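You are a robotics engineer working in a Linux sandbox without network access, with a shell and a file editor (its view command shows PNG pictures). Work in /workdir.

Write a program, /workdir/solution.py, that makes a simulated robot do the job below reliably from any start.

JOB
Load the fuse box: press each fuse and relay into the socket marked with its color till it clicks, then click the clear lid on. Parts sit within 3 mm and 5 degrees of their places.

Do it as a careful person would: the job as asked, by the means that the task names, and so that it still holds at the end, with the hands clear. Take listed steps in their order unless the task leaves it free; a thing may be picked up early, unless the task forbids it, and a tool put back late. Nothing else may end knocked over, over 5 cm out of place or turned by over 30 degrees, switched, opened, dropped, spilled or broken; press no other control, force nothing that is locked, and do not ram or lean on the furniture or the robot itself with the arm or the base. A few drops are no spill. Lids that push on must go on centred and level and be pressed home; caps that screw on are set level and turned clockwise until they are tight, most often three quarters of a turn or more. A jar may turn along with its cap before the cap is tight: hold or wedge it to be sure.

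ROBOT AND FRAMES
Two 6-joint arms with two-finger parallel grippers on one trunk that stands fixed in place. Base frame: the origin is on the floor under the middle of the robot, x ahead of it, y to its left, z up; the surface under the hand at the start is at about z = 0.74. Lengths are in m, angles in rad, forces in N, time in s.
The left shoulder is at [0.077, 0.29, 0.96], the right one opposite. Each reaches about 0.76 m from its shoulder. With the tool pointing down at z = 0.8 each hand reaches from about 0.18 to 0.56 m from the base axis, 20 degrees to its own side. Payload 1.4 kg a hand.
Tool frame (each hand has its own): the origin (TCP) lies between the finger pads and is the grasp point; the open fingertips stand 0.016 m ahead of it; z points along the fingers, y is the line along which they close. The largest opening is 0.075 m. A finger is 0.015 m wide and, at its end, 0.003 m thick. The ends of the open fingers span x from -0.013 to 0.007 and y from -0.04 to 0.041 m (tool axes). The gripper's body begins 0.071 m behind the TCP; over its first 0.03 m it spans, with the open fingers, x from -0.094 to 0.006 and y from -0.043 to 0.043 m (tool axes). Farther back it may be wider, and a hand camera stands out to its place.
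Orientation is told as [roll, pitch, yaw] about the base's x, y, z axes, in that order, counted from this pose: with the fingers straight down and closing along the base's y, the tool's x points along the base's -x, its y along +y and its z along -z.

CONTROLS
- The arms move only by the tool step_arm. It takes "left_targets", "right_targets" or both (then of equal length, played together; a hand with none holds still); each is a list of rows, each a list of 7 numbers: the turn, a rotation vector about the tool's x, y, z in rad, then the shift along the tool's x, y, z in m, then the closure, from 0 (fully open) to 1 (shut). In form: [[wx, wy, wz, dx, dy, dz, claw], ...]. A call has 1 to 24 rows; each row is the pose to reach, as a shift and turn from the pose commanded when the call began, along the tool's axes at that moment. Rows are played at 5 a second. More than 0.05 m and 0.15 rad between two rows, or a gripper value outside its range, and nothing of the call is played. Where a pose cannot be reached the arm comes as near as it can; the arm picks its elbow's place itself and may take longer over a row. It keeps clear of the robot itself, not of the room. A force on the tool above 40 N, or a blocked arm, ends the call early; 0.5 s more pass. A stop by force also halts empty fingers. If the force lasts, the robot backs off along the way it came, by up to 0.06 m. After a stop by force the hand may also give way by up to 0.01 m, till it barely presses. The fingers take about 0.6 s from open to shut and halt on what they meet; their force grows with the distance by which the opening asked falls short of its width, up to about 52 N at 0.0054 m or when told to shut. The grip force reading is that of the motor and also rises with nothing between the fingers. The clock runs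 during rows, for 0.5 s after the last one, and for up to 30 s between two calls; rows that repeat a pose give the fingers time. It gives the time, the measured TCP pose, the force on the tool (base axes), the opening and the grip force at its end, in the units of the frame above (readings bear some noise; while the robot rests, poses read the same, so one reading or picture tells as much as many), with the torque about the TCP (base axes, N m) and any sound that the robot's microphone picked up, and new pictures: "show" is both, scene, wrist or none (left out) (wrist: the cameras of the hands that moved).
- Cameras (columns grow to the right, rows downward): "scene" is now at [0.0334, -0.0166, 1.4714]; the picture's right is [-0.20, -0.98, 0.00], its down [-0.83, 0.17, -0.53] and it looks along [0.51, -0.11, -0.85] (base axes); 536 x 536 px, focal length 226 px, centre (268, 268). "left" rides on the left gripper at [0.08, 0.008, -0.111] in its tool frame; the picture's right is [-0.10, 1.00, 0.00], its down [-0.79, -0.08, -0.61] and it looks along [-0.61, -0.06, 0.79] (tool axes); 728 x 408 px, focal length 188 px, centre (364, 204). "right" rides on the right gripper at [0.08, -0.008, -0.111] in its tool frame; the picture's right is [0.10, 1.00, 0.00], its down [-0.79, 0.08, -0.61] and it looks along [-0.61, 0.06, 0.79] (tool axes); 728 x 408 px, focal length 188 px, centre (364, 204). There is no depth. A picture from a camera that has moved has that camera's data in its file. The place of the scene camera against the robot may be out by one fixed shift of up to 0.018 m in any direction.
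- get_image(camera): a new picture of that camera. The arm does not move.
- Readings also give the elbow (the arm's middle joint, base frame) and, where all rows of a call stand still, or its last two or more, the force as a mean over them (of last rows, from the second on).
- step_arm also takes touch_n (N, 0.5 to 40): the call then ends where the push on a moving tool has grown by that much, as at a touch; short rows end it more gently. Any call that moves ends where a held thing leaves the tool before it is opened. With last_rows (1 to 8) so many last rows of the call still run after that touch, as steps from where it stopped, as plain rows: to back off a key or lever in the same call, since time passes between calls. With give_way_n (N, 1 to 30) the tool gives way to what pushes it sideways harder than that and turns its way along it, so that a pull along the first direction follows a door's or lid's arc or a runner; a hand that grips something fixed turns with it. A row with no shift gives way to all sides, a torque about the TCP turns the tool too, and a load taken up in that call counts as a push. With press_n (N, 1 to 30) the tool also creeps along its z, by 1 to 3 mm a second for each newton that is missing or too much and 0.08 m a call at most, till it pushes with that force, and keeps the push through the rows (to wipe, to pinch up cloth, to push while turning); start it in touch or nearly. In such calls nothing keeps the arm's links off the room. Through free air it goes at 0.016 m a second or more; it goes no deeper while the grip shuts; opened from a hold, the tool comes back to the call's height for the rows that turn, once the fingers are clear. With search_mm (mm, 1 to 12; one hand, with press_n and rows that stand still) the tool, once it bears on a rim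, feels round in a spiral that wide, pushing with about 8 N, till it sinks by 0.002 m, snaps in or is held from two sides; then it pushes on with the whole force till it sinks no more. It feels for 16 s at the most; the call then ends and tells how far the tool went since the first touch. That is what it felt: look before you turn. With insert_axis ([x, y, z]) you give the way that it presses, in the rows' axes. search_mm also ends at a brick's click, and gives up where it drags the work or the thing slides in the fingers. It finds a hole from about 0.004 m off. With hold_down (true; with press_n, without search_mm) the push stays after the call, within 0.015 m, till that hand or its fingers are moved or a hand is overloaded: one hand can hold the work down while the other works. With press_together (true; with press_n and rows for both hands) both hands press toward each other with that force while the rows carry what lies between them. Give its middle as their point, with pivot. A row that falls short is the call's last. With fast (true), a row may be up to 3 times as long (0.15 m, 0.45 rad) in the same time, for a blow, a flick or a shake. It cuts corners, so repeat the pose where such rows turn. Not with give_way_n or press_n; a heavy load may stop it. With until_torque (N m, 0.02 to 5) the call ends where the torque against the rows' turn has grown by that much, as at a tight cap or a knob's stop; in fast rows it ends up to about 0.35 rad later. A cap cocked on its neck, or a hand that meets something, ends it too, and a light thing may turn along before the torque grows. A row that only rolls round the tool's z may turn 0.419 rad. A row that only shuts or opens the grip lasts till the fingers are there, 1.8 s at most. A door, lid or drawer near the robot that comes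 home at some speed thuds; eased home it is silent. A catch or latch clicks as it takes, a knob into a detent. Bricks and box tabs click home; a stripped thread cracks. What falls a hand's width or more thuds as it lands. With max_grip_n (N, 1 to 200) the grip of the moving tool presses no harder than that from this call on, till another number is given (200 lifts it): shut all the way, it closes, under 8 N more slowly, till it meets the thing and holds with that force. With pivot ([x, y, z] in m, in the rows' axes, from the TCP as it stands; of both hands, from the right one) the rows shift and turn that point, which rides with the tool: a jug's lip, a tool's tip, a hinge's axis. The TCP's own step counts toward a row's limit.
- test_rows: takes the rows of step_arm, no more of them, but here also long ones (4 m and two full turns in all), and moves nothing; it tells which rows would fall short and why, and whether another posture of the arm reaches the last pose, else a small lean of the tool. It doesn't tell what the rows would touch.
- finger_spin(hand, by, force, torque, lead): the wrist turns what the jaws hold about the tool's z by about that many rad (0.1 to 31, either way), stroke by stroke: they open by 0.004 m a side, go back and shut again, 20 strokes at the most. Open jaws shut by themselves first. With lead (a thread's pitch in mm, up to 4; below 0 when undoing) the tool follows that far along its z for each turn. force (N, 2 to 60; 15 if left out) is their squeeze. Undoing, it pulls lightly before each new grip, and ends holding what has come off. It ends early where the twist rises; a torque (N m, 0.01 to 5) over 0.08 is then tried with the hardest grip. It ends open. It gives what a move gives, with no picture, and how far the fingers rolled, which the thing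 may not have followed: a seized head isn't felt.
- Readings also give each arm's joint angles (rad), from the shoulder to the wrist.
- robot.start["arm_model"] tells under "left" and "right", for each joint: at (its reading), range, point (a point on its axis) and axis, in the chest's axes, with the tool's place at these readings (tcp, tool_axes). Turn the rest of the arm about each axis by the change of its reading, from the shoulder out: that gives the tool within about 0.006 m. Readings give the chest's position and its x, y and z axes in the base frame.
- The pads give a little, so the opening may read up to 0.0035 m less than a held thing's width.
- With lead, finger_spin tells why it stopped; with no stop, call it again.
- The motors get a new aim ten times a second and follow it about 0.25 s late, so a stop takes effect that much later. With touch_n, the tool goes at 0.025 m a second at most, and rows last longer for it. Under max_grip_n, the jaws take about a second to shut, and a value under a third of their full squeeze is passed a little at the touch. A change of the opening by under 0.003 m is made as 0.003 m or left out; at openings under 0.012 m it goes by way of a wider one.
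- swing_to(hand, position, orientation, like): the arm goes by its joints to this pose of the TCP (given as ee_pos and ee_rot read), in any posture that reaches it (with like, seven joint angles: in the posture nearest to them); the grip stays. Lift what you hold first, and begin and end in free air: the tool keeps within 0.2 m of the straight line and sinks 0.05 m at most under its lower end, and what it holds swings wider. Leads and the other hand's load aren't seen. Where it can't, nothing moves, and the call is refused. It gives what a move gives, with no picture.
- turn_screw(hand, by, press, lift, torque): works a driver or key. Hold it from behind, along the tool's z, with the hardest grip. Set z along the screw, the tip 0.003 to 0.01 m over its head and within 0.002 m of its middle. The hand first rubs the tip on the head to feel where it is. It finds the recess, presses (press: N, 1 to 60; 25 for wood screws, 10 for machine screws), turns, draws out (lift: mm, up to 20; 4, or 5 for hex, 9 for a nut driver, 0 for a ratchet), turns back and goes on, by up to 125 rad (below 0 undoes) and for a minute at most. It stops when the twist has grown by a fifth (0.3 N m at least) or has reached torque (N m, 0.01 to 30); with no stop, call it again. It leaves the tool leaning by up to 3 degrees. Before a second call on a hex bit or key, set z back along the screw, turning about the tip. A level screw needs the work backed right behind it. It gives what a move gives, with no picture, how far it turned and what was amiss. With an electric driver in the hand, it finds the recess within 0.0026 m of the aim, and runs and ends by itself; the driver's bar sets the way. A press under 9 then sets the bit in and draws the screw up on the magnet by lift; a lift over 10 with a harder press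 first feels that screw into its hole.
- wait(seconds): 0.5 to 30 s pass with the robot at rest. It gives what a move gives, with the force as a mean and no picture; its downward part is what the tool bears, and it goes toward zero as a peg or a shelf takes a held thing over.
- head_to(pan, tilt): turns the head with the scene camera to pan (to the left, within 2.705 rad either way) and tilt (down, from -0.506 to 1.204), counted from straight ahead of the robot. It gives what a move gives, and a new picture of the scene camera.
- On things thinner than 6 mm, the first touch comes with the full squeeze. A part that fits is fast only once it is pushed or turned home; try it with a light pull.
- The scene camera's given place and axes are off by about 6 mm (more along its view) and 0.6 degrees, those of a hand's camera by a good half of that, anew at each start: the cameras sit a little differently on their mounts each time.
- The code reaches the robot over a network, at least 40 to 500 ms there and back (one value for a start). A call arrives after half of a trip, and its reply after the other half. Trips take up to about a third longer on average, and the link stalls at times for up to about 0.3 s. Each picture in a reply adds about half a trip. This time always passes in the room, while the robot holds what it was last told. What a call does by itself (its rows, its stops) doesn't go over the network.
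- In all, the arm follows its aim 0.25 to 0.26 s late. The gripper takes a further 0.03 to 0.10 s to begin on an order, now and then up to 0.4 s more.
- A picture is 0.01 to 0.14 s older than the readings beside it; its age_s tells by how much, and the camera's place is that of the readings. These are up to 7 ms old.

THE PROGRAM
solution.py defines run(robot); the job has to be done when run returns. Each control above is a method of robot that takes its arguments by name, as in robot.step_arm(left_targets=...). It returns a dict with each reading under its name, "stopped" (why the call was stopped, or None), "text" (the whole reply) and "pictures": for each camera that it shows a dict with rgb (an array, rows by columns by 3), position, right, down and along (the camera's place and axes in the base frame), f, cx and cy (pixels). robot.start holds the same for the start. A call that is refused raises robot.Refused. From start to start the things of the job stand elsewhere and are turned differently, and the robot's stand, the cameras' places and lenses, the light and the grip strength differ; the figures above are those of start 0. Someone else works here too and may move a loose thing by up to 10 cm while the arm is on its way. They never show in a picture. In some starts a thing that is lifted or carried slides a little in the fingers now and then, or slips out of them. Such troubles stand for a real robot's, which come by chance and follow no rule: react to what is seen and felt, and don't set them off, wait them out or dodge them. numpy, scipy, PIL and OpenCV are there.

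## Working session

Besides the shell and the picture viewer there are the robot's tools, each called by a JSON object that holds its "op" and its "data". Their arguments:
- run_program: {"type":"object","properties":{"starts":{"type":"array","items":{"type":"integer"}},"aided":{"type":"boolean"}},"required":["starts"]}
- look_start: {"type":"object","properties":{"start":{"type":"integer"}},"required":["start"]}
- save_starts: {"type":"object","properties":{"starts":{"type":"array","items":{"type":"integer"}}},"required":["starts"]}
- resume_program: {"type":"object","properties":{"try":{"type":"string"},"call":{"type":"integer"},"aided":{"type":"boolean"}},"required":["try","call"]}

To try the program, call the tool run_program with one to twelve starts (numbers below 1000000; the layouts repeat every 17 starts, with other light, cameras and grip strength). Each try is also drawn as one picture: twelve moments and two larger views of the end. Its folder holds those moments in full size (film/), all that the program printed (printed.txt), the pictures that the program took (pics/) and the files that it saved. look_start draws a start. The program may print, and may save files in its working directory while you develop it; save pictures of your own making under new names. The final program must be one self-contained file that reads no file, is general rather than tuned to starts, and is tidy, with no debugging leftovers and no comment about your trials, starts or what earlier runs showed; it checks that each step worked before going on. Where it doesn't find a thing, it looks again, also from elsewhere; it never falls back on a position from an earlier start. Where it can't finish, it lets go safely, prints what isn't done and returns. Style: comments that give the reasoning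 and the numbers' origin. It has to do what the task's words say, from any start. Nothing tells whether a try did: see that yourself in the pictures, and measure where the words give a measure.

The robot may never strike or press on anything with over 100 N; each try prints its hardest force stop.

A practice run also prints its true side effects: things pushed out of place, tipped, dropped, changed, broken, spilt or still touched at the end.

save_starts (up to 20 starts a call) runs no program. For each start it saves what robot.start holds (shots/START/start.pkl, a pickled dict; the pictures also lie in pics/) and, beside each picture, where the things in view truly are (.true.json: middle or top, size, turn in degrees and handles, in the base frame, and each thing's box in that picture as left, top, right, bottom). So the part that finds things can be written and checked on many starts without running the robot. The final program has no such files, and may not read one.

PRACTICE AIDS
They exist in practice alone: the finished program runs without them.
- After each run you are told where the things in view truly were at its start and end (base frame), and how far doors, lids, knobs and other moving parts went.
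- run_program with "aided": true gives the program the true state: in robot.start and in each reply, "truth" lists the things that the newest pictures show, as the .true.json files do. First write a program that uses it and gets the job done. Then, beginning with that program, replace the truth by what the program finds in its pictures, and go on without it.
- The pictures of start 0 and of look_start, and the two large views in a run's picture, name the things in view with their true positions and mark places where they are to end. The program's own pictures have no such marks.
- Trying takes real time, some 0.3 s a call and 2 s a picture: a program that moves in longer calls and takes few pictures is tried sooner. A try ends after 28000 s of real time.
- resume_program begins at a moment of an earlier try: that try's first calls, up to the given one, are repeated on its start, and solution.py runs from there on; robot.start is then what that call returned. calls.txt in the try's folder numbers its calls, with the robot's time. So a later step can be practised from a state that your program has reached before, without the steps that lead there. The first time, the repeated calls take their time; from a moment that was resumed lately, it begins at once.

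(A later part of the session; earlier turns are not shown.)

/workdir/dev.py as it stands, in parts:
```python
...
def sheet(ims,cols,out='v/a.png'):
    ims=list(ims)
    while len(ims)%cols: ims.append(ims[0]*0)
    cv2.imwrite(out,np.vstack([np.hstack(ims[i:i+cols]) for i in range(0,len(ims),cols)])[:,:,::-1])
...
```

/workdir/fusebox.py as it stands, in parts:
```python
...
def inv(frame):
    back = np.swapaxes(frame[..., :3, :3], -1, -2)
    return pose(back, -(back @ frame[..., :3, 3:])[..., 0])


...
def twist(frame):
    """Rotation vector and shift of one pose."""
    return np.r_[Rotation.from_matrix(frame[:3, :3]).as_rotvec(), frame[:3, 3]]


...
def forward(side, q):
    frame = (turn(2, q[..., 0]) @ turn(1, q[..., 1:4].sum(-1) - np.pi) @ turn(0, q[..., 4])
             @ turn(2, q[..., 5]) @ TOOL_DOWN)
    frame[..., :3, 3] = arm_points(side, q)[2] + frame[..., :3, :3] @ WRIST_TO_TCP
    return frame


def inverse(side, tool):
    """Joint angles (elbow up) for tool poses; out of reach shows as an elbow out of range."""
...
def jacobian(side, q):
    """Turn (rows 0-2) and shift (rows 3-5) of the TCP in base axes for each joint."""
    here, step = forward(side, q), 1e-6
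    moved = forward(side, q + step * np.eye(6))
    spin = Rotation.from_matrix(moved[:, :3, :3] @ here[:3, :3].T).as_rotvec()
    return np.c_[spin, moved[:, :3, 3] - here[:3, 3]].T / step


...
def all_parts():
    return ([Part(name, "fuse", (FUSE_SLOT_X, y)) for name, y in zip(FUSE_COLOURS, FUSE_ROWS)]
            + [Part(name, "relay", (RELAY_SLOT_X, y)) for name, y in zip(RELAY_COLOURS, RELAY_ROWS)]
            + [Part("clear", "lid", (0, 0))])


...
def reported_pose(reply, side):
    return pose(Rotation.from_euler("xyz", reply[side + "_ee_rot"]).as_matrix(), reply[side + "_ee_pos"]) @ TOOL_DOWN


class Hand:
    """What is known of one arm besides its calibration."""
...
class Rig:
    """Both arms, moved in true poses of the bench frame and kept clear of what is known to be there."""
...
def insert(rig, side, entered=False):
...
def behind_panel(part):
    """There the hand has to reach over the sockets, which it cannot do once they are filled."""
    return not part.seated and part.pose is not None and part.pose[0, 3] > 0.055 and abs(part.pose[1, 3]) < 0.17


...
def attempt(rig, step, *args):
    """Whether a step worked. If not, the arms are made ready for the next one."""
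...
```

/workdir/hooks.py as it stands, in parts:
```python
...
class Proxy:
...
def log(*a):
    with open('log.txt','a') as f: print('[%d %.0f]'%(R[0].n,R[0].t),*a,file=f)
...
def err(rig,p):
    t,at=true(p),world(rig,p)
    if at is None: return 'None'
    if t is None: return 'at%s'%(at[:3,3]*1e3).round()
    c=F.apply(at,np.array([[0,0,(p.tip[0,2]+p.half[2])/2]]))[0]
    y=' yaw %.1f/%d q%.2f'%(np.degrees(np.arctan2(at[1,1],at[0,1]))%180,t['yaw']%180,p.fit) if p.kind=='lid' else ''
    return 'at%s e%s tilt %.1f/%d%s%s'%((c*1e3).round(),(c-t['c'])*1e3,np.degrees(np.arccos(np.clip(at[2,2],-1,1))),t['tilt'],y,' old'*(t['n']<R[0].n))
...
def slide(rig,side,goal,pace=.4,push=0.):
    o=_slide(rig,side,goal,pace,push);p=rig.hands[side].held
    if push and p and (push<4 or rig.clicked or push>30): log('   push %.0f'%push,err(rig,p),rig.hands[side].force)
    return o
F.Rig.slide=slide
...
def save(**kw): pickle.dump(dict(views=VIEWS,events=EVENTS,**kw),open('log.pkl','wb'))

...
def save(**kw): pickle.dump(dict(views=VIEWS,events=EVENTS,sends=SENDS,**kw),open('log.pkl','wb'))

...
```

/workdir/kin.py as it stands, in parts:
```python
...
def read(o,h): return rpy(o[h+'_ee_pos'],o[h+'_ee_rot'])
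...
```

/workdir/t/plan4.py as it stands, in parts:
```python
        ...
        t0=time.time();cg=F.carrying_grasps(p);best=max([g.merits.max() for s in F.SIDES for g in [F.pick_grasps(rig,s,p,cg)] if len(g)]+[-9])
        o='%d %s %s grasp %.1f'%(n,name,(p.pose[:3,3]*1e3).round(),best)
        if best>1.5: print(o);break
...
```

{"op": "run_program", "data": {"starts": [54,56,51,52]}}

```text
start 54: the program ran to its end; ended at 1389 s after 708 calls; force stops 0; side effects: none; picture: runs/025_start54/film.png
truly, at the start (base frame, m): yellow maxi fuse middle [0.558, 0.23, 0.744], turned 72.0 degrees; green maxi fuse middle [0.365, -0.044, 0.744], turned 22.0 degrees; orange maxi fuse middle [0.622, -0.088, 0.759], turned -136.0 degrees; red maxi fuse middle [0.365, 0.061, 0.744], turned 65.0 degrees; blue maxi fuse middle [0.407, -0.097, 0.759], turned -173.0 degrees; brown maxi fuse middle [0.515, 0.108, 0.774], turned -90.0 degrees; white maxi fuse middle [0.376, 0.127, 0.744], turned 31.0 degrees; purple maxi fuse middle [0.515, 0.182, 0.774], turned -90.0 degrees; horn relay middle [0.597, 0.126, 0.776], turned -90.0 degrees; fan relay middle [0.659, 0.034, 0.769], turned 94.0 degrees; pump relay middle [0.653, 0.192, 0.769], turned 93.0 degrees; fuse box lid middle [0.502, -0.439, 0.786], turned -26.0 degrees; black fuse panel middle [0.505, -0.13, 0.775], turned -90.0 degrees; fuse box parts board middle [0.545, -0.13, 0.754], turned -90.0 degrees
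truly, at the end (base frame, m): yellow maxi fuse middle [0.487, -0.035, 0.8], turned -90.0 degrees; green maxi fuse middle [0.487, -0.063, 0.801], turned 90.0 degrees; orange maxi fuse middle [0.487, -0.09, 0.8], turned -90.0 degrees; red maxi fuse middle [0.488, -0.117, 0.8], turned 90.0 degrees; blue maxi fuse middle [0.487, -0.144, 0.8], turned -90.0 degrees; brown maxi fuse middle [0.487, -0.171, 0.8], turned -90.0 degrees; white maxi fuse middle [0.487, -0.198, 0.8], turned -90.0 degrees; purple maxi fuse middle [0.487, -0.225, 0.8], turned 90.0 degrees; horn relay middle [0.537, -0.06, 0.803], turned -90.0 degrees; fan relay middle [0.536, -0.13, 0.803], turned -90.0 degrees; pump relay middle [0.536, -0.2, 0.803], turned 90.0 degrees; fuse box lid middle [0.505, -0.13, 0.816], turned 90.0 degrees; black fuse panel middle [0.505, -0.13, 0.775], turned -90.0 degrees; fuse box parts board middle [0.545, -0.13, 0.754], turned -90.0 degrees
All fuses and relays are in, and the lid is on.

start 56: the program ran to its end; ended at 1523 s after 802 calls; force stops 0; side effects: none; picture: runs/025_start56/film.png
truly, at the start (base frame, m): yellow maxi fuse middle [0.639, 0.176, 0.744], turned -6.0 degrees; green maxi fuse middle [0.412, -0.12, 0.761], turned 180.0 degrees; orange maxi fuse middle [0.679, -0.268, 0.759], turned -79.0 degrees; red maxi fuse middle [0.411, 0.186, 0.744], turned 110.0 degrees; blue maxi fuse middle [0.405, -0.065, 0.759], turned 99.0 degrees; brown maxi fuse middle [0.515, 0.058, 0.774], turned -90.0 degrees; white maxi fuse middle [0.364, -0.032, 0.744], turned 81.0 degrees; purple maxi fuse middle [0.515, 0.132, 0.774], turned -90.0 degrees; horn relay middle [0.743, 0.078, 0.758], turned 9.0 degrees; fan relay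 middle [0.639, -0.05, 0.769], turned 6.0 degrees; pump relay middle [0.548, 0.199, 0.754], turned 66.0 degrees; fuse box lid middle [0.5, -0.526, 0.785], turned 114.0 degrees; black fuse panel middle [0.505, -0.18, 0.775], turned -90.0 degrees; fuse box parts board middle [0.545, -0.18, 0.754], turned -90.0 degrees
truly, at the end (base frame, m): yellow maxi fuse middle [0.488, -0.085, 0.8], turned 90.0 degrees; green maxi fuse middle [0.488, -0.112, 0.8], turned 90.0 degrees; orange maxi fuse middle [0.488, -0.139, 0.8], turned 90.0 degrees; red maxi fuse middle [0.488, -0.166, 0.8], turned 90.0 degrees; blue maxi fuse middle [0.488, -0.193, 0.8], turned -90.0 degrees; brown maxi fuse middle [0.487, -0.22, 0.8], turned -90.0 degrees; white maxi fuse middle [0.488, -0.247, 0.8], turned 90.0 degrees; purple maxi fuse middle [0.488, -0.274, 0.8], turned -90.0 degrees; horn relay middle [0.536, -0.11, 0.803], turned -90.0 degrees; fan relay middle [0.537, -0.18, 0.803], turned 90.0 degrees; pump relay middle [0.537, -0.25, 0.803], turned 90.0 degrees; fuse box lid middle [0.506, -0.179, 0.816], turned -90.0 degrees; black fuse panel middle [0.506, -0.179, 0.775], turned -90.0 degrees; fuse box parts board middle [0.545, -0.18, 0.754], turned -90.0 degrees
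the purple fuse cannot be handed over as it is held
the fan relay is nowhere to be seen
All fuses and relays are in, and the lid is on.

start 51: the program ran to its end; ended at 1354 s after 740 calls; force stops 0; side effects: none; picture: runs/025_start51/film.png
truly, at the start (base frame, m): yellow maxi fuse middle [0.632, 0.178, 0.744], turned -154.0 degrees; green maxi fuse middle [0.441, 0.18, 0.744], turned 172.0 degrees; orange maxi fuse middle [0.651, -0.052, 0.759], turned 92.0 degrees; red maxi fuse middle [0.402, -0.043, 0.759], turned -167.0 degrees; blue maxi fuse middle [0.38, -0.193, 0.751], turned -164.0 degrees; brown maxi fuse middle [0.515, 0.058, 0.774], turned -90.0 degrees; white maxi fuse middle [0.372, 0.079, 0.757], turned 154.0 degrees; purple maxi fuse middle [0.501, 0.179, 0.744], turned 3.0 degrees; horn relay middle [0.597, 0.21, 0.754], turned 96.0 degrees; fan relay middle [0.617, -0.14, 0.769], turned -25.0 degrees; pump relay middle [0.656, 0.1, 0.769], turned 68.0 degrees; fuse box lid middle [0.516, -0.486, 0.786], turned 109.0 degrees; black fuse panel middle [0.505, -0.18, 0.775], turned -90.0 degrees; fuse box parts board middle [0.545, -0.18, 0.754], turned -90.0 degrees; mailer leaflet middle [0.617, 0.71, 0.913], turned -90.0 degrees
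truly, at the end (base frame, m): yellow maxi fuse middle [0.487, -0.085, 0.8], turned -90.0 degrees; green maxi fuse middle [0.487, -0.112, 0.8], turned 90.0 degrees; orange maxi fuse middle [0.487, -0.139, 0.8], turned -90.0 degrees; red maxi fuse middle [0.487, -0.166, 0.8], turned -90.0 degrees; blue maxi fuse middle [0.487, -0.193, 0.8], turned -90.0 degrees; brown maxi fuse middle [0.487, -0.22, 0.8], turned -90.0 degrees; white maxi fuse middle [0.487, -0.247, 0.8], turned -90.0 degrees; purple maxi fuse middle [0.487, -0.274, 0.8], turned 90.0 degrees; horn relay middle [0.536, -0.11, 0.803], turned 90.0 degrees; fan relay middle [0.537, -0.18, 0.803], turned 90.0 degrees; pump relay middle [0.536, -0.25, 0.803], turned 90.0 degrees; fuse box lid middle [0.505, -0.18, 0.816], turned -90.0 degrees; black fuse panel middle [0.505, -0.18, 0.775], turned -90.0 degrees; fuse box parts board middle [0.545, -0.18, 0.754], turned -90.0 degrees
All fuses and relays are in, and the lid is on.

start 52: the program ran to its end; ended at 5422 s after 2357 calls; force stops 1, the hardest at 40 N; side effects: none; picture: runs/025_start52/film.png
truly, at the start (base frame, m): yellow maxi fuse middle [0.515, 0.045, 0.774], turned -90.0 degrees; green maxi fuse middle [0.387, -0.205, 0.752], turned 179.0 degrees; orange maxi fuse middle [0.515, -0.029, 0.774], turned -90.0 degrees; red maxi fuse middle [0.381, -0.087, 0.751], turned 150.0 degrees; blue maxi fuse middle [0.382, -0.143, 0.752], turned 180.0 degrees; brown maxi fuse middle [0.515, 0.008, 0.774], turned -90.0 degrees; white maxi fuse middle [0.366, -0.032, 0.744], turned -168.0 degrees; purple maxi fuse middle [0.673, 0.152, 0.744], turned 96.0 degrees; horn relay middle [0.669, 0.04, 0.769], turned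 129.0 degrees; fan relay middle [0.627, -0.122, 0.769], turned 121.0 degrees; pump relay middle [0.515, 0.161, 0.754], turned 50.0 degrees; fuse box lid middle [0.581, -0.548, 0.786], turned 117.0 degrees; black fuse panel middle [0.505, -0.23, 0.775], turned -90.0 degrees; fuse box parts board middle [0.545, -0.23, 0.754], turned -90.0 degrees; mailer leaflet middle [0.617, 0.66, 0.913], turned -90.0 degrees
truly, at the end (base frame, m): yellow maxi fuse middle [0.296, 0.072, 0.744], turned 135.0 degrees; green maxi fuse middle [0.493, -0.144, 0.806], turned -79.0 degrees; orange maxi fuse middle [0.497, -0.17, 0.806], turned -79.0 degrees; red maxi fuse middle [0.503, -0.197, 0.806], turned 101.0 degrees; blue maxi fuse middle [0.508, -0.223, 0.806], turned -79.0 degrees; brown maxi fuse middle [0.514, -0.25, 0.806], turned -79.0 degrees; white maxi fuse middle [0.519, -0.276, 0.806], turned 101.0 degrees; purple maxi fuse middle [0.524, -0.303, 0.806], turned -79.0 degrees; horn relay middle [0.302, -0.05, 0.754], turned 108.0 degrees; fan relay middle [0.554, -0.2, 0.809], turned -79.0 degrees; pump relay middle [0.568, -0.269, 0.809], turned -79.0 degrees; fuse box lid middle [0.581, -0.547, 0.786], turned 117.0 degrees; black fuse panel middle [0.523, -0.206, 0.781], turned -79.0 degrees; fuse box parts board middle [0.545, -0.228, 0.754], turned -90.0 degrees
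the pump relay does not click home
the fan relay is not where it was
no clear path for the left arm
the horn relay does not click home
the horn relay does not find its socket
the horn relay does not find its socket
the yellow fuse does not find its socket
the yellow fuse does not find its socket
the yellow fuse does not find its socket
the yellow fuse does not find its socket
the horn relay does not find its socket
the horn relay does not find its socket
the horn relay does not find its socket
the yellow fuse does not find its socket
the yellow fuse does not find its socket
the yellow fuse does not find its socket
the yellow fuse does not find its socket
the horn relay does not find its socket
the horn relay does not find its socket
the horn relay does not find its socket
the horn relay does not find its socket
the yellow fuse does not find its socket
the yellow fuse does not find its socket
the yellow fuse does not find its socket
the yellow fuse does not find its socket
Not clicked in: yellow fuse, horn relay, clear lid
```

```bash
cd /workdir; cat runs/025_start52/calls.txt | sed -n 1,330p | awk '{printf "%s:%s%s ", $1, substr($4,1,2), ($1%10==0?"("$2")\n":"")}' | tail -24; ls runs/025_start52/pics | grep png | sort -n | sed -n 40,110p | tr '\n' ' '; grep -n -v -E "step_arm|get_image" runs/025_start52/calls.txt | head -30
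```

```text
 101:st 102:st 103:st 104:st 105:st 106:sw 107:st 108:ge 109:ge 110:st(258.6)
 111:ge 112:ge 113:st 114:st 115:st 116:st 117:st 118:st 119:st 120:st(271.6)
 121:ge 122:ge 123:st 124:st 125:st 126:st 127:ge 128:st 129:ge 130:st(290.1)
 131:st 132:ge 133:st 134:st 135:st 136:st 137:st 138:sw 139:st 140:st(311.8)
 141:st 142:ge 143:ge 144:st 145:st 146:st 147:st 148:st 149:st 150:st(333.6)
 151:sw 152:st 153:ge 154:ge 155:st 156:st 157:ge 158:ge 159:st 160:st(349.1)
 161:st 162:st 163:st 164:st 165:st 166:st 167:st 168:st 169:st 170:st(363.0)
 171:sw 172:st 173:ge 174:ge 175:st 176:ge 177:ge 178:sw 179:st 180:st(378.6)
 181:st 182:st 183:st 184:st 185:st 186:sw 187:st 188:ge 189:st 190:ge(403.9)
 191:st 192:st 193:st 194:ge 195:st 196:st 197:st 198:st 199:st 200:sw(424.2)
 201:st 202:st 203:ge 204:ge 205:st 206:st 207:st 208:st 209:st 210:st(442.4)
 211:st 212:sw 213:st 214:st 215:ge 216:ge 217:st 218:st 219:ge 220:ge(458.4)
 221:st 222:st 223:st 224:st 225:st 226:st 227:sw 228:st 229:st 230:st(488.0)
 231:st 232:ge 233:ge 234:st 235:st 236:st 237:sw 238:st 239:ge 240:st(505.9)
 241:ge 242:st 243:ge 244:st 245:ge 246:st 247:ge 248:st 249:ge 250:st(525.8)
 251:sw 252:st 253:ge 254:st 255:sw 256:st 257:ge 258:st 259:ge 260:st(544.9)
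 261:st 262:ge 263:st 264:st 265:st 266:st 267:st 268:st 269:sw 270:st(565.0)
 271:st 272:ge 273:ge 274:st 275:st 276:st 277:st 278:st 279:st 280:st(584.6)
 281:st 282:sw 283:st 284:ge 285:ge 286:st 287:st 288:ge 289:ge 290:st(603.0)
 291:st 292:st 293:st 294:st 295:st 296:st 297:st 298:ge 299:ge 300:st(615.7)
 301:st 302:st 303:st 304:ge 305:st 306:ge 307:st 308:sw 309:st 310:st(640.9)
 311:ge 312:st 313:st 314:st 315:st 316:st 317:st 318:st 319:sw 320:st(659.6)
 321:ge 322:ge 323:st 324:st 325:ge 326:ge 327:st 328:st 329:st 330:st(670.7)
 172_left.png 173_right.png 184_left.png 185_right.png 189_left.png 190_right.png 206_left.png 207_right.png 209_left.png 210_right.png 222_left.png 224_left.png 229_left.png 239_left.png 240_right.png 252_left.png 253_right.png 256_left.png 257_right.png 270_left.png 271_right.png 277_left.png 279_left.png 282_left.png 284_left.png 286_left.png 288_left.png 292_right.png 297_left.png 299_left.png 302_left.png 313_left.png 314_right.png 325_left.png 326_right.png 330_left.png 331_right.png 340_left.png 341_right.png 346_left.png 348_left.png 354_right.png 364_left.png 365_right.png 368_left.png 369_right.png 380_left.png 381_right.png 386_left.png 388_left.png 391_left.png 404_left.png 405_right.png 418_left.png 419_right.png 421_left.png 422_right.png 433_left.png 434_right.png 444_left.png 445_right.png 451_left.png 454_left.png 459_left.png 465_left.png 467_left.png 470_left.png 482_left.png 483_right.png 499_left.png 501_left.png 1:1 1.0 s swing_to
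3:3 3.8 s swing_to
25:25 54.9 s swing_to
44:44 116.3 s swing_to
63:63 161.6 s swing_to
93:93 225.3 s swing_to
106:106 250.2 s swing_to
138:138 305.0 s swing_to
151:151 334.8 s swing_to
171:171 363.9 s swing_to
178:178 371.6 s swing_to
186:186 395.2 s swing_to
200:200 424.2 s swing_to
212:212 446.9 s swing_to
227:227 484.1 s swing_to
237:237 499.4 s swing_to
251:251 526.8 s swing_to
255:255 534.5 s swing_to
269:269 564.1 s swing_to
282:282 590.0 s swing_to
308:308 635.7 s swing_to
319:319 654.7 s swing_to
355:355 714.2 s swing_to
369:369 746.5 s swing_to
383:383 783.5 s swing_to
402:402 809.4 s swing_to
415:415 843.0 s swing_to
430:430 876.4 s swing_to
447:447 934.1 s swing_to
460:460 960.6 s swing_to
```

View /workdir/runs/025_start52/film.png

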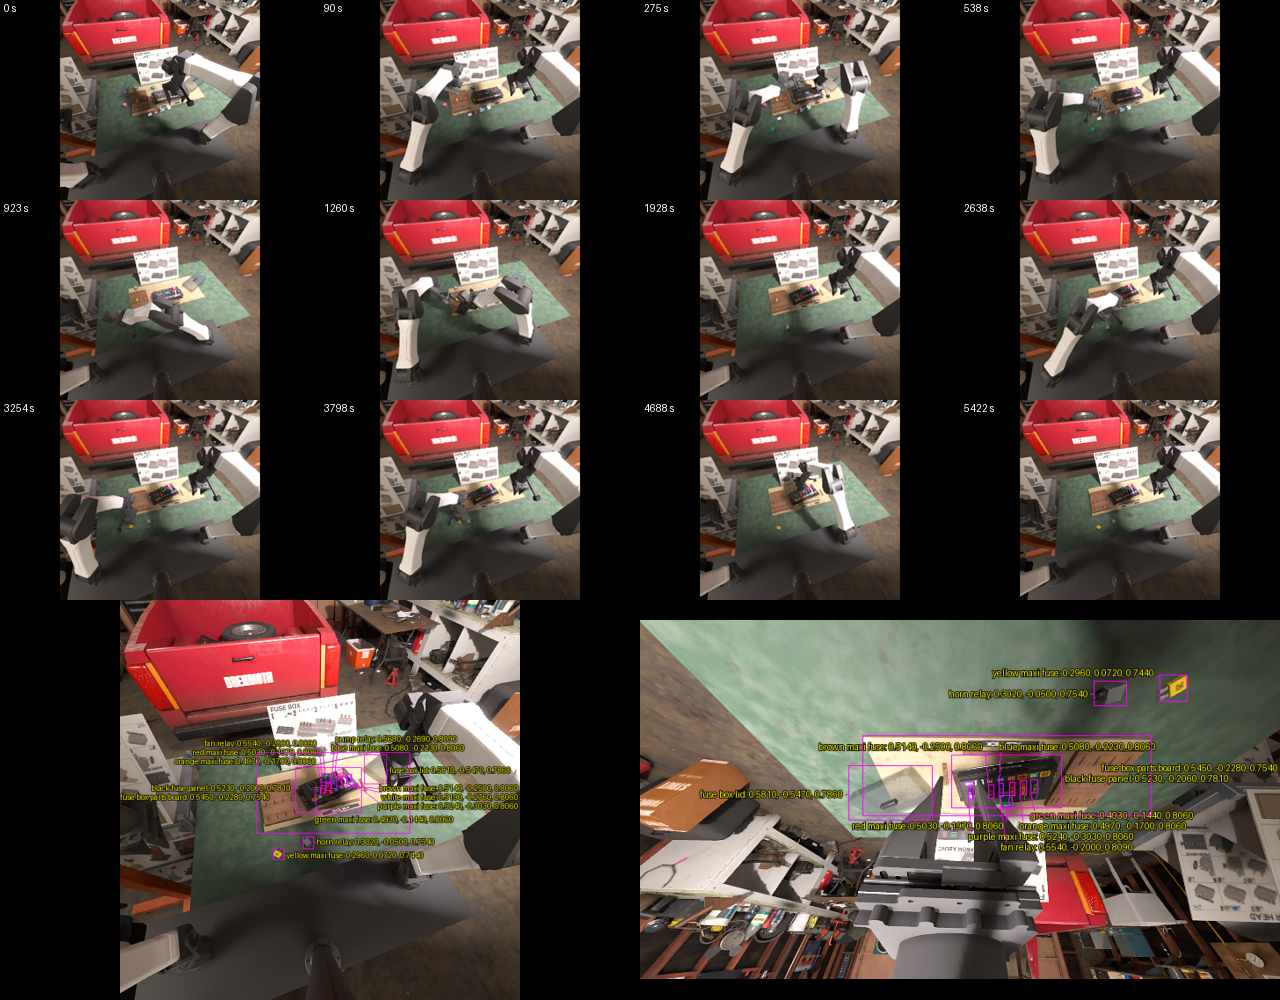

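```bash
cd /workdir; cat > t/pc.py <<'E'
# pictures of a run by call number: run, calls (a-b ranges), crop round the middle
import sys;sys.path.insert(0,'/workdir')
from dev import *
d=glob.glob('runs/'+sys.argv[1])[0];calls=[l.split() for l in open(d+'/calls.txt')];g=[(int(c[0]),c[1]) for c in calls if 'get_image' in c]
fs=[f for f in sorted(glob.glob(d+'/pics/*.png'),key=lambda f:int(os.path.basename(f).split('_')[0])) if not os.path.basename(f).startswith('000_')]
ims=[]
for a in sys.argv[2:]:
    lo,hi=map(int,(a+'-'+a).split('-')[:2])
    for (n,t),f in zip(g,fs):
        if lo<=n<=hi:
            im=cv2.imread(f)[::-1,::-1,::-1];own=True
            im=cv2.resize(im[90:390,204:524],(360,338),interpolation=cv2.INTER_CUBIC);im=(255*(im/255.)**.75).astype(np.uint8)
            cv2.putText(im,'%d %s %s'%(n,t,f.split('_')[-1][0]),(2,14),0,.5,(255,255,0),1);ims.append(im)
sheet(ims,4)
E
./py t/pc.py 025_start52 157-177 | head; sed -n 560,760p runs/025_start52/calls.txt | awk '{printf "%s:%s%s ", $1, substr($4,1,2), ($1%10==0?"("$2")\n":"")}'
```

```text
560:ge(1153.0)
 561:ge 562:st 563:ge 564:ge 565:st 566:st 567:st 568:st 569:st 570:st(1181.5)
 571:sw 572:st 573:st 574:ge 575:ge 576:st 577:st 578:st 579:st 580:st(1194.2)
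 581:st 582:ge 583:ge 584:st 585:st 586:sw 587:st 588:st 589:ge 590:st(1215.9)
 591:st 592:ge 593:st 594:sw 595:st 596:st 597:ge 598:st 599:st 600:st(1234.9)
 601:st 602:st 603:sw 604:st 605:st 606:st 607:ge 608:ge 609:st 610:st(1255.8)
 611:st 612:st 613:st 614:st 615:st 616:st 617:sw 618:st 619:st 620:ge(1281.3)
 621:ge 622:st 623:ge 624:ge 625:st 626:st 627:st 628:st 629:st 630:st(1304.6)
 631:sw 632:st 633:st 634:st 635:st 636:ge 637:ge 638:st 639:st 640:st(1319.2)
 641:sw 642:st 643:ge 644:st 645:ge 646:st 647:st 648:ge 649:st 650:st(1347.3)
 651:st 652:ge 653:st 654:st 655:st 656:st 657:st 658:st 659:st 660:sw(1362.2)
 661:st 662:st 663:ge 664:ge 665:st 666:st 667:st 668:st 669:st 670:st(1381.9)
 671:st 672:sw 673:st 674:ge 675:ge 676:st 677:st 678:ge 679:ge 680:st(1400.7)
 681:st 682:st 683:st 684:st 685:st 686:sw 687:st 688:st 689:ge 690:ge(1428.2)
 691:st 692:st 693:st 694:st 695:st 696:st 697:st 698:st 699:st 700:st(1443.6)
 701:ge 702:ge 703:st 704:ge 705:ge 706:sw 707:st 708:st 709:st 710:st(1468.3)
 711:st 712:st 713:st 714:sw 715:st 716:sw 717:st 718:ge 719:st 720:ge(1491.6)
 721:st 722:ge 723:st 724:ge 725:st 726:ge 727:st 728:ge 729:st 730:ge(1509.5)
 731:st 732:ge 733:st 734:sw 735:st 736:st 737:st 738:ge 739:st 740:st(1531.7)
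 741:st 742:st 743:st 744:st 745:st 746:st 747:st 748:st 749:st 750:sw(1553.2)
 751:st 752:ge 753:st 754:st 755:ge 756:st 757:st 758:ge 759:st 760:st(1578.4)
 
```

View /workdir/v/a.png

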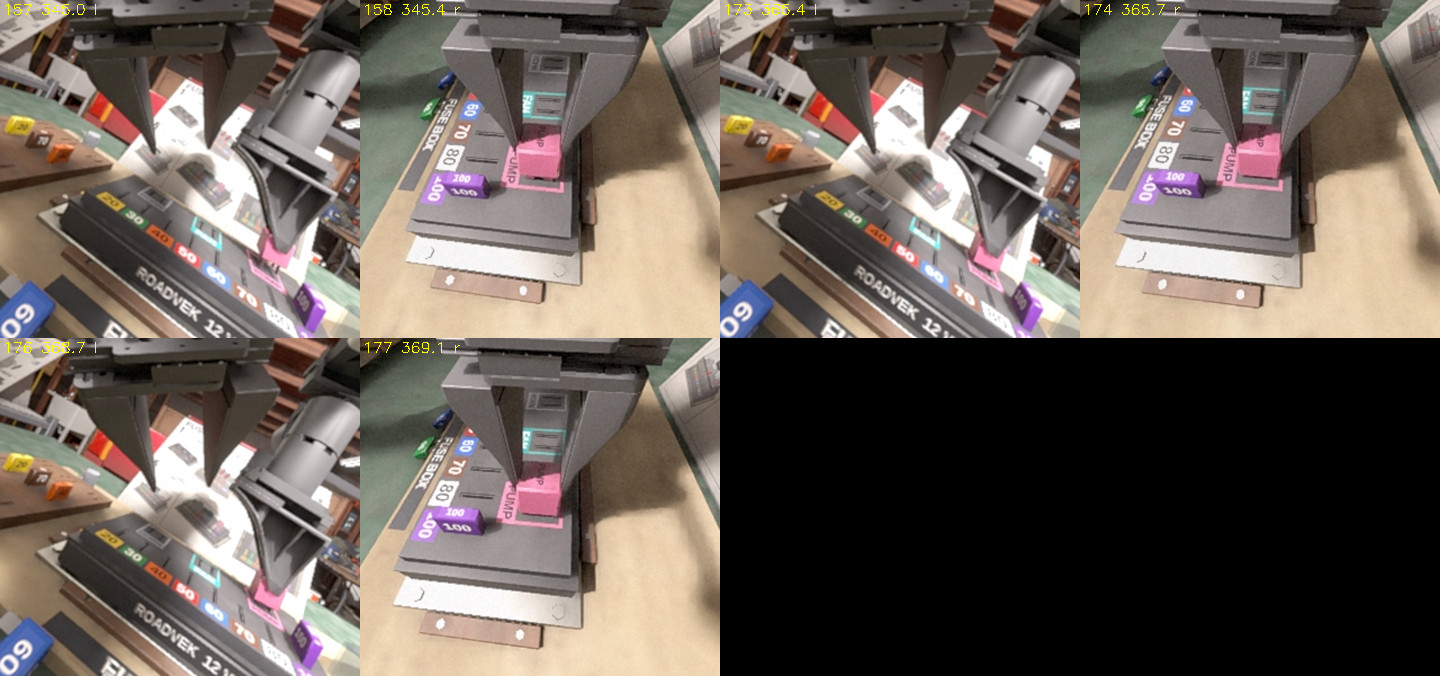

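```bash
cd /workdir; cp v/a.png v/b.png; ./py t/pc.py 025_start52 663-664 678-679 689-705 718-720; mv v/a.png v/c.png; cp v/b.png v/a.png
```

```text
(no output)
```

View /workdir/v/c.png

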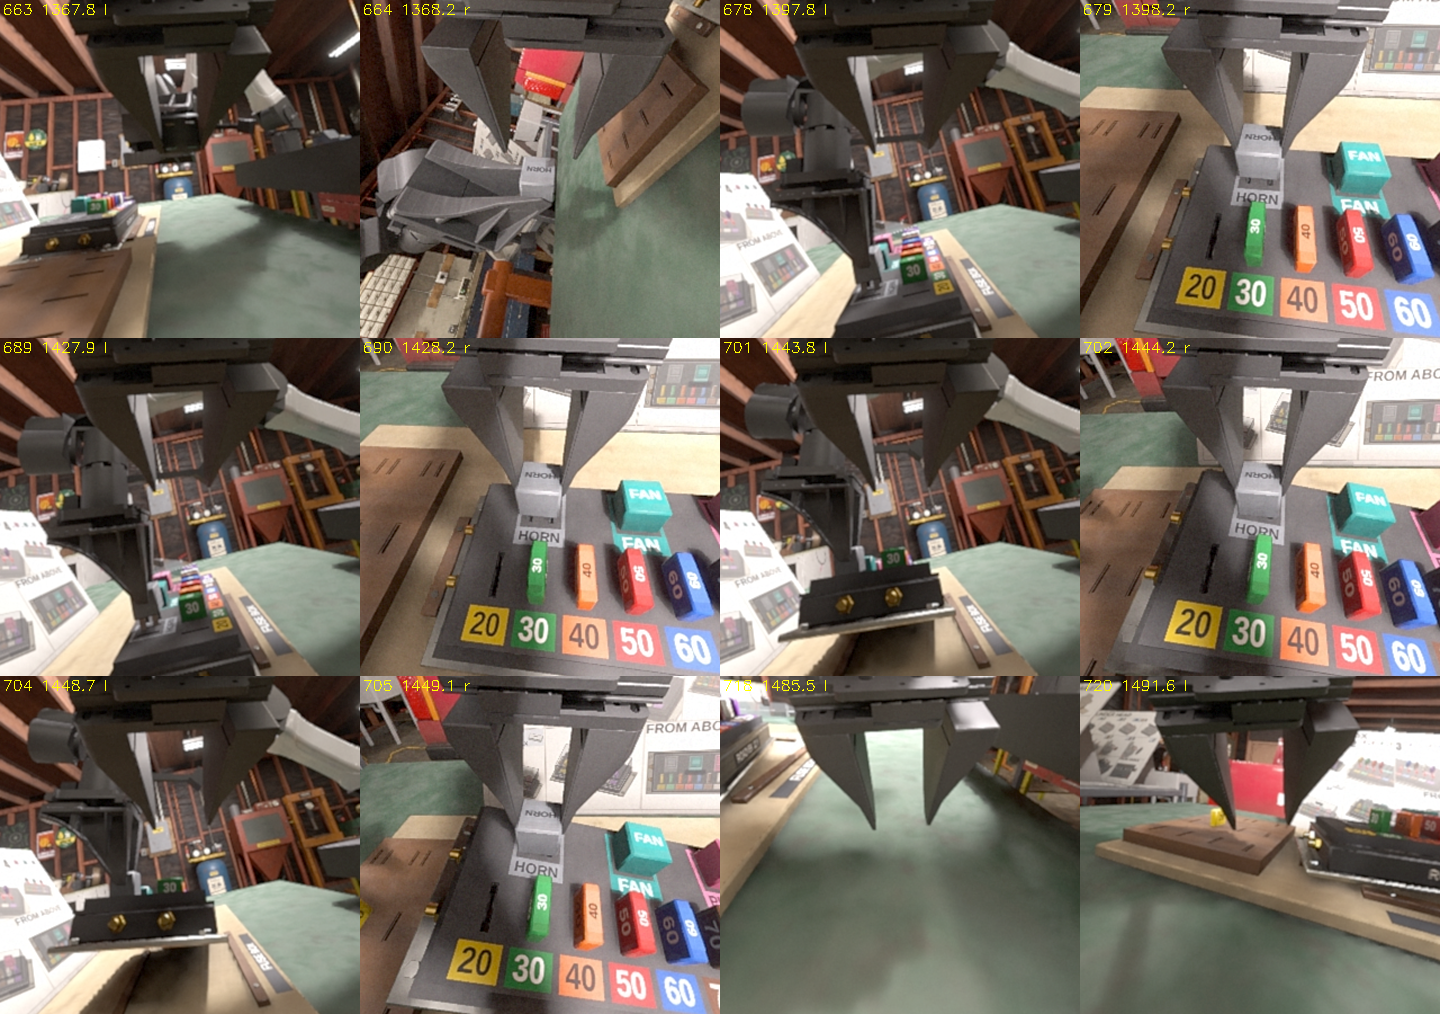

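```bash
cd /workdir; python3 - <<'E'
s=open('hooks.py').read()
s=s.replace('''    if push and p and (push<4 or rig.clicked or push>30): log('   push %.0f'%push,err(rig,p),rig.hands[side].force)
''','''    if push and p and (push<4 or rig.clicked or push>20): log('   push %.0f'%push,err(rig,p),rig.hands[side].force)
    if push>25 and p and not rig.clicked: log('   TEXT',[l[:300] for l in rig.robot.last['text'].split('\\n') if not any(l.startswith(w) for w in('left','chest','head','t:','right_j','right_elb'))])
''')
open('hooks.py','w').write(s)
E
cat > solution.py <<'E'
import sys;sys.path.insert(0,'/workdir')
from hooks import *
def run(robot):
    robot=Proxy(robot)
    try:
        rig=F.Rig(robot);*parts,lid=rig.loose=F.all_parts()
        F.attempt(rig,F.survey)
        for part in parts*3:
            if F.behind_panel(part): F.attempt(rig,F.fetch,part)
        for p in parts[8:][::-1]:
            for _ in range(3):
                if not p.seated: F.attempt(rig,F.advance,p)
    except Exception: log(traceback.format_exc());raise
    finally: save(truth=robot.truth)
E
```

```text
(no output)
```

{"op": "run_program", "data": {"starts": [52], "aided": true}}

```text
start 52: the program ran to its end; ended at 516 s after 241 calls; force stops 0; side effects: none; picture: runs/026_start52/film.png
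truly, at the start (base frame, m): yellow maxi fuse middle [0.515, 0.045, 0.774], turned -90.0 degrees; green maxi fuse middle [0.387, -0.205, 0.752], turned 179.0 degrees; orange maxi fuse middle [0.515, -0.029, 0.774], turned -90.0 degrees; red maxi fuse middle [0.381, -0.087, 0.751], turned 150.0 degrees; blue maxi fuse middle [0.382, -0.143, 0.752], turned 180.0 degrees; brown maxi fuse middle [0.515, 0.008, 0.774], turned -90.0 degrees; white maxi fuse middle [0.366, -0.032, 0.744], turned -168.0 degrees; purple maxi fuse middle [0.673, 0.152, 0.744], turned 96.0 degrees; horn relay middle [0.669, 0.04, 0.769], turned 129.0 degrees; fan relay middle [0.627, -0.122, 0.769], turned 121.0 degrees; pump relay middle [0.515, 0.161, 0.754], turned 50.0 degrees; fuse box lid middle [0.581, -0.548, 0.786], turned 117.0 degrees; black fuse panel middle [0.505, -0.23, 0.775], turned -90.0 degrees; fuse box parts board middle [0.545, -0.23, 0.754], turned -90.0 degrees; mailer leaflet middle [0.617, 0.66, 0.913], turned -90.0 degrees
truly, at the end (base frame, m): yellow maxi fuse middle [0.515, 0.045, 0.774], turned -90.0 degrees; green maxi fuse middle [0.387, -0.205, 0.752], turned 180.0 degrees; orange maxi fuse middle [0.515, -0.029, 0.774], turned -90.0 degrees; red maxi fuse middle [0.38, -0.087, 0.751], turned 150.0 degrees; blue maxi fuse middle [0.382, -0.143, 0.752], turned 180.0 degrees; brown maxi fuse middle [0.515, 0.008, 0.774], turned -90.0 degrees; white maxi fuse middle [0.366, -0.032, 0.744], turned -168.0 degrees; purple maxi fuse middle [0.673, 0.152, 0.744], turned 96.0 degrees; horn relay middle [0.536, -0.16, 0.803], turned 90.0 degrees; fan relay middle [0.537, -0.23, 0.803], turned -90.0 degrees; pump relay middle [0.536, -0.3, 0.803], turned -90.0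 degrees; fuse box lid middle [0.581, -0.548, 0.786], turned 117.0 degrees; black fuse panel middle [0.505, -0.23, 0.775], turned -90.0 degrees; fuse box parts board middle [0.545, -0.23, 0.754], turned -90.0 degrees; fuse box leaflet middle [0.81, -0.23, 0.873], turned -90.0 degrees
```

```bash
cd /workdir; cut -c1-420 runs/026_start52/log.txt | tail -44
```

```text
[106 246] new keys {'the right tool went since the first touch': [0.003, -0.0016, -0.0051], 'stopped in row 2 (right hand)': 'it sank and bears again, or is held from two sides; the commanded pose is now the measured one'}
[106 246] ! stopped in row 2 (right hand): it sank and bears again, or is held from two sides; the commanded pose is now the measured one []
[107 247]    FEEL at[ 32. -70.  13.] e[ 1.1 -0.1  0.4] tilt 0.5/2 [-0.1 -0.4 -0.3] True
[110 251] ! None ['heard: snap']
[110 251]    push 16 at[ 32. -70.   6.] e[ 0.9 -0.4 -2.4] tilt 0.1/1 [ 0.7  0.1 14.2]
[113 253]   measure#5 d [ 0.3 -1.2  0.1] [-0.3 -0.1  0.6] at[ 32. -71.   8.] e[ 1.4 -0.7 -0.4] tilt 1.2/2 0.80 0.97
[115 258]  SEATED pump relay at[ 32. -70.   7.] e[ 0.7 -0.  -0.6] tilt 0.0/1
[121 269] INSPECT fan relay v33-34 q0.43 at[-232.  312.  -41.] e[0.5 0.7 0. ] tilt 90.0/90
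[121 269]  pick right w28 s8 m3.4 y[-1. -0. -0.] z[-0.   1.  -0.1] p[ 0. -5.  3.] (20,)
[131 293]  picked w27.5 at[-230.  312.   -7.] e[ 1.7 -1.5  0.1] tilt 90.2/90
[135 300]  laid at[-213.  271.  -41.] e[2.8 1.3 0. ] tilt 90.0/90
[141 315] INSPECT fan relay v36-37 q0.82 at[-215.  270.  -42.] e[ 1.4 -0.  -1.2] tilt 89.4/90
[141 315]  pick left w28 s8 m3.3 y[ 1. -0.  0.] z[ 0.   1.  -0.2] p[-0. -6. -5.] ()
[148 328]  picked w27.3 at[-216.  271.   -8.] e[ 0.8 -0.8 -0.5] tilt 89.3/90
[156 345]   measure#8 d [1.9 1.3 0.8] [-0.6  0.  -0.6] at[-64. 274.  68.] e[ 1.6  0.7 -1.2] tilt 53.5/55 0.88 0.00
[156 345]   reorient [1 0 0 0 0 1] [[235, 0], [-129, -9], [0, -84]]
[159 352]    take w27.1
[161 355]  passed w27.1 [-4.  0. 19.] [ 0.2 -0.  -1. ] at[-64. 275.  68.] e[ 1.1  0.6 -0.6] tilt 53.7/55
[169 374]   measure#9 d [ 0.4 -1.5 -0.2] [-0.1  0.  -0.4] at[31. -2. 31.] e[ 1.  -0.1 -0.4] tilt 1.3/2 0.67 0.97
[173 379]   measure#10 d [ 1.  -0.7  0.3] [ 0.2 -0.3 -0.4] at[35.  1. 25.] e[ 0.6 -0.   0. ] tilt 1.6/1 0.70 0.96
[177 386]    settle r 4 [-1.4 -0.3 -1. ] [-0.7 -3.1 -6.8  2.3 -0.1  0.6]
[178 388]    push 3 at[32.  0. 13.] e[ 1.   0.1 -1.4] tilt 0.1/1 [ 0.1 -0.7  5.4]
[181 392] ! None ['heard: snap']
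[181 392]    push 16 at[32.  0.  5.] e[-0.4  0.  -3.3] tilt 0.2/1 [-0.5 -1.4 17.1]
[184 393]   measure#11 d [-0.6 -1.5  0.3] [-0.6  0.3  1. ] at[33.  0.  7.] e[ 1.   0.2 -1. ] tilt 1.8/1 0.73 0.97
[186 398]  SEATED fan relay at[32. -0.  7.] e[-0.3 -0.1 -0.5] tilt 0.0/1
[192 413] INSPECT horn relay v47-48 q0.52 at[165. 271. -26.] e[0.8 1.  0. ] tilt 90.0/90
[192 413]  pick left w28 s8 m2.8 y[ 1. -0.  0.] z[-0.  -0.6  0.8] p[  0.   5. -20.] ()
[199 427]    settle l 3 [-2.3  0.8 -0.6] [ 0.3 -8.8 -3.  -0.8 -0.9 -1.4]
[202 432]  picked w27.0 at[166. 270.  12.] e[ 2.  -0.1  0.8] tilt 89.8/90
[208 442]   measure#13 d [ 0.8 -2.5 -0.6] [ 0.4 -0.  -0.7] at[-103.  277.   24.] e[-0.3 -0.6 -0.7] tilt 69.7/72 0.32 0.97
[208 442]   reorient [1 0 0 0 0 1] [[108, 92], [-73, -13], [87, -52]]
[212 451]    take w27.2
[214 454]  passed w27.2 [-2. -0. 19.] [ 0.2 -0.  -1. ] at[-104.  277.   24.] e[ 0.5 -0.6 -0.6] tilt 69.6/72
[220 471]   measure#14 d [0.8 3.9 1.3] [-0.5 -0.3  1.2] at[30. 71. 30.] e[ 0.6 -1.1 -0.6] tilt 4.4/3 0.67 0.94
[222 476]    settle r 2 [-3.4 -0.5 -2.6] [ 1.1 -5.1 -5.7 -0.1 -1.5  1.5]
[224 476]   measure#15 d [ 0.2 -1.1  0.8] [ 0.1  0.3 -0.2] at[28. 69. 21.] e[ 0.6 -1.2 -0.2] tilt 0.4/3 0.63 0.93
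[229 485]    push 3 at[30. 69. 15.] e[ 0.2  0.4 -1.8] tilt 0.4/3 [ 1.1 -0.2  7.4]
[231 503]    FEEL at[32. 69. 11.] e[ 0.7  0.3 -0.5] tilt 0.4/3 [-0.3  0.   1.6] True
[235 509]    push 21 at[30. 69.  4.] e[-0.7 -1.  -3.6] tilt 0.2/3 [ 3.9  1.7 19.7]
[236 510] ! None ['heard: snap']
[236 510]    push 26 at[28. 69.  1.] e[-2.6 -1.  -7.1] tilt 1.2/2 [ 0.6  0.6 25. ]
[239 511]   measure#16 d [ 0.2  0.1 -0.3] [ 0.7 -0.6  0.7] at[32. 69.  6.] e[ 0.5 -1.4 -1.7] tilt 0.3/2 0.69 0.91
[241 516]  SEATED horn relay at[32. 70.  7.] e[ 0.7 -0.1 -0.5] tilt 0.0/2
```

```bash
cd /workdir; cat > solution.py <<'E'
def run(robot):
    o=robot.start
    print('\n'.join(l[:400] for l in o['text'].split('\n') if not l.startswith(('left','chest','head'))))
    o=robot.get_image(camera='right')
    print([(t['name'],t['centre'],t['yaw'],t['tilt']) for t in o['truth'] if 'horn' in t['name'] or 'panel' in t['name']])
    robot.get_image(camera='left')
E
sed -n 684,703p runs/025_start52/calls.txt | tr '\n' ';'
```

```text
684 1406.4 s step_arm;685 1423.9 s step_arm;686 1424.8 s swing_to;687 1426.2 s step_arm;688 1427.7 s step_arm;689 1427.9 s get_image;690 1428.2 s get_image;691 1430.7 s step_arm;692 1432.4 s step_arm;693 1433.7 s step_arm;694 1435.0 s step_arm;695 1436.2 s step_arm;696 1437.5 s step_arm;697 1438.8 s step_arm;698 1440.1 s step_arm;699 1441.4 s step_arm;700 1443.6 s step_arm;701 1443.8 s get_image;702 1444.2 s get_image;703 1448.5 s step_arm;
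```

{"op": "resume_program", "data": {"try": "025_start52", "call": 698, "aided": true}}

```text
start 52: the program ran to its end; ended at 1441 s after 2 calls; force stops 0; side effects: fb relay grey is still touched; picture: runs/027_start52/film.png
truly, at the start (base frame, m): yellow maxi fuse middle [0.515, 0.045, 0.774], turned -90.0 degrees; green maxi fuse middle [0.387, -0.205, 0.752], turned 179.0 degrees; orange maxi fuse middle [0.515, -0.029, 0.774], turned -90.0 degrees; red maxi fuse middle [0.381, -0.087, 0.751], turned 150.0 degrees; blue maxi fuse middle [0.382, -0.143, 0.752], turned 180.0 degrees; brown maxi fuse middle [0.515, 0.008, 0.774], turned -90.0 degrees; white maxi fuse middle [0.366, -0.032, 0.744], turned -168.0 degrees; purple maxi fuse middle [0.673, 0.152, 0.744], turned 96.0 degrees; horn relay middle [0.669, 0.04, 0.769], turned 129.0 degrees; fan relay middle [0.627, -0.122, 0.769], turned 121.0 degrees; pump relay middle [0.515, 0.161, 0.754], turned 50.0 degrees; fuse box lid middle [0.581, -0.548, 0.786], turned 117.0 degrees; black fuse panel middle [0.505, -0.23, 0.775], turned -90.0 degrees; fuse box parts board middle [0.545, -0.23, 0.754], turned -90.0 degrees; mailer leaflet middle [0.617, 0.66, 0.913], turned -90.0 degrees
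truly, at the end (base frame, m): yellow maxi fuse middle [0.515, 0.045, 0.774], turned -90.0 degrees; green maxi fuse middle [0.487, -0.162, 0.8], turned -90.0 degrees; orange maxi fuse middle [0.487, -0.189, 0.8], turned -90.0 degrees; red maxi fuse middle [0.487, -0.216, 0.8], turned 90.0 degrees; blue maxi fuse middle [0.487, -0.243, 0.8], turned -90.0 degrees; brown maxi fuse middle [0.488, -0.27, 0.8], turned -90.0 degrees; white maxi fuse middle [0.488, -0.297, 0.8], turned 90.0 degrees; purple maxi fuse middle [0.487, -0.324, 0.8], turned -90.0 degrees; horn relay middle [0.537, -0.16, 0.803], turned 90.0 degrees; fan relay middle [0.537, -0.23, 0.803], turned -90.0 degrees; pump relay middle [0.537, -0.3, 0.803], turned -90.0 degrees; fuse box lid middle [0.581, -0.548, 0.786], turned 117.0 degrees; fuse box parts board middle [0.545, -0.23, 0.754], turned -90.0 degrees; black fuse panel middle [0.506, -0.23, 0.775], turned -90.0 degrees; fuse box leaflet middle [0.81, -0.23, 0.873], turned -90.0 degrees
t: 1440.1
right_ee_pos: [0.5336, -0.1605, 0.8181]
right_ee_rot: [0.031, -0.101, 0.024]
right_force: [1.1, 0.8, 29.3]
right_ft_torque: [-0.28, -0.23, 0.01]
right_width: 0.027
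right_grip_force: 50.2
right_joint angles: [0.264, 1.131, 0.0, 0.723, 1.183, 1.564, 0.237]
right_elbow: [0.3098, -0.233, 1.072]
right joints allow a turn about the tool's z of: [1.745, -2.269]
stops so far: 1
[('horn relay', [0.537, -0.16, 0.803], 90.0, 3), ('black fuse panel', [0.506, -0.23, 0.775], -90.0, 0)]
```

```bash
cd /workdir; cat > solution.py <<'E'
import sys;sys.path.insert(0,'/workdir')
import fusebox as F,numpy as np
np.set_printoptions(precision=1,suppress=True,linewidth=200)
def show(tag,o):
    print(tag,[l[:300] for l in o['text'].split('\n') if not l.startswith(('left','chest','head','right_j','right_el','right j','right_w','right_g'))],o['stopped'])
def run(robot):
    o=robot.start;q=F.inverse('right',F.reported_pose(o,'right'));J=F.jacobian('right',q)
    aim=lambda f:F.forward('right',q-J[5]*f/F.Hand.STIFFNESS)
    print((aim(31)-aim(0))[:3,3]*1e3)
    def go(a,b,n):
        o=robot.step_arm(right_targets=[[*F.twist(F.inv(aim(a))@aim(f)).tolist(),1.] for f in np.linspace(a,b,n+1)[1:]]);show('%d>%d'%(a,b),o);return o
    go(31,36,3);go(36,0,7)
    o=robot.get_image(camera='right')
    print([(t['name'],t['centre'],t['yaw'],t['tilt']) for t in o['truth'] if 'horn' in t['name'] or 'panel' in t['name']])
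E
```

```text
(no output)
```

{"op": "resume_program", "data": {"try": "025_start52", "call": 698, "aided": true}}

```text
start 52: the program ran to its end; ended at 1444 s after 3 calls; force stops 0; side effects: fb relay grey is still touched; picture: runs/028_start52/film.png
truly, at the start (base frame, m): yellow maxi fuse middle [0.515, 0.045, 0.774], turned -90.0 degrees; green maxi fuse middle [0.387, -0.205, 0.752], turned 179.0 degrees; orange maxi fuse middle [0.515, -0.029, 0.774], turned -90.0 degrees; red maxi fuse middle [0.381, -0.087, 0.751], turned 150.0 degrees; blue maxi fuse middle [0.382, -0.143, 0.752], turned 180.0 degrees; brown maxi fuse middle [0.515, 0.008, 0.774], turned -90.0 degrees; white maxi fuse middle [0.366, -0.032, 0.744], turned -168.0 degrees; purple maxi fuse middle [0.673, 0.152, 0.744], turned 96.0 degrees; horn relay middle [0.669, 0.04, 0.769], turned 129.0 degrees; fan relay middle [0.627, -0.122, 0.769], turned 121.0 degrees; pump relay middle [0.515, 0.161, 0.754], turned 50.0 degrees; fuse box lid middle [0.581, -0.548, 0.786], turned 117.0 degrees; black fuse panel middle [0.505, -0.23, 0.775], turned -90.0 degrees; fuse box parts board middle [0.545, -0.23, 0.754], turned -90.0 degrees; mailer leaflet middle [0.617, 0.66, 0.913], turned -90.0 degrees
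truly, at the end (base frame, m): yellow maxi fuse middle [0.515, 0.045, 0.774], turned -90.0 degrees; green maxi fuse middle [0.496, -0.16, 0.844], turned -90.0 degrees; orange maxi fuse middle [0.496, -0.186, 0.838], turned -90.0 degrees; red maxi fuse middle [0.496, -0.213, 0.833], turned 90.0 degrees; blue maxi fuse middle [0.496, -0.239, 0.827], turned -90.0 degrees; brown maxi fuse middle [0.497, -0.266, 0.822], turned -90.0 degrees; white maxi fuse middle [0.496, -0.292, 0.817], turned 90.0 degrees; purple maxi fuse middle [0.496, -0.318, 0.811], turned -90.0 degrees; horn relay middle [0.545, -0.157, 0.853], turned 90.0 degrees; fan relay middle [0.545, -0.227, 0.835], turned -90.0 degrees; pump relay middle [0.546, -0.295, 0.821], turned -90.0 degrees; fuse box lid middle [0.581, -0.548, 0.786], turned 117.0 degrees; black fuse panel middle [0.515, -0.221, 0.807], turned -90.0 degrees; fuse box parts board middle [0.545, -0.23, 0.754], turned -90.0 degrees; fuse box leaflet middle [0.81, -0.23, 0.873], turned -90.0 degrees
[ -45.7  -18.6 -103.9]
31>36 ['t: 1441.5', 'right_ee_pos: [0.5356, -0.1589, 0.8247]', 'right_ee_rot: [0.037, -0.116, 0.026]', 'right_force: [1.4, 0.6, 1.5]', 'right_ft_torque: [-0.09, -0.02, 0.03]', 'stops so far: 2', 'stopped in row 3 (right hand): the arm was blocked; the commanded pose is now the measured one'] stopped in row 3 (right hand): the arm was blocked; the commanded pose is now the measured one
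36>0 ['t: 1443.6', 'right_ee_pos: [0.5442, -0.1576, 0.8781]', 'right_ee_rot: [0.077, -0.18, 0.01]', 'right_force: [0.8, 1.0, -13.3]', 'right_ft_torque: [0.19, -0.03, -0.09]', 'stops so far: 2'] None
[('horn relay', [0.545, -0.157, 0.853], 90.0, 4), ('black fuse panel', [0.515, -0.221, 0.807], -90.0, 12)]
```

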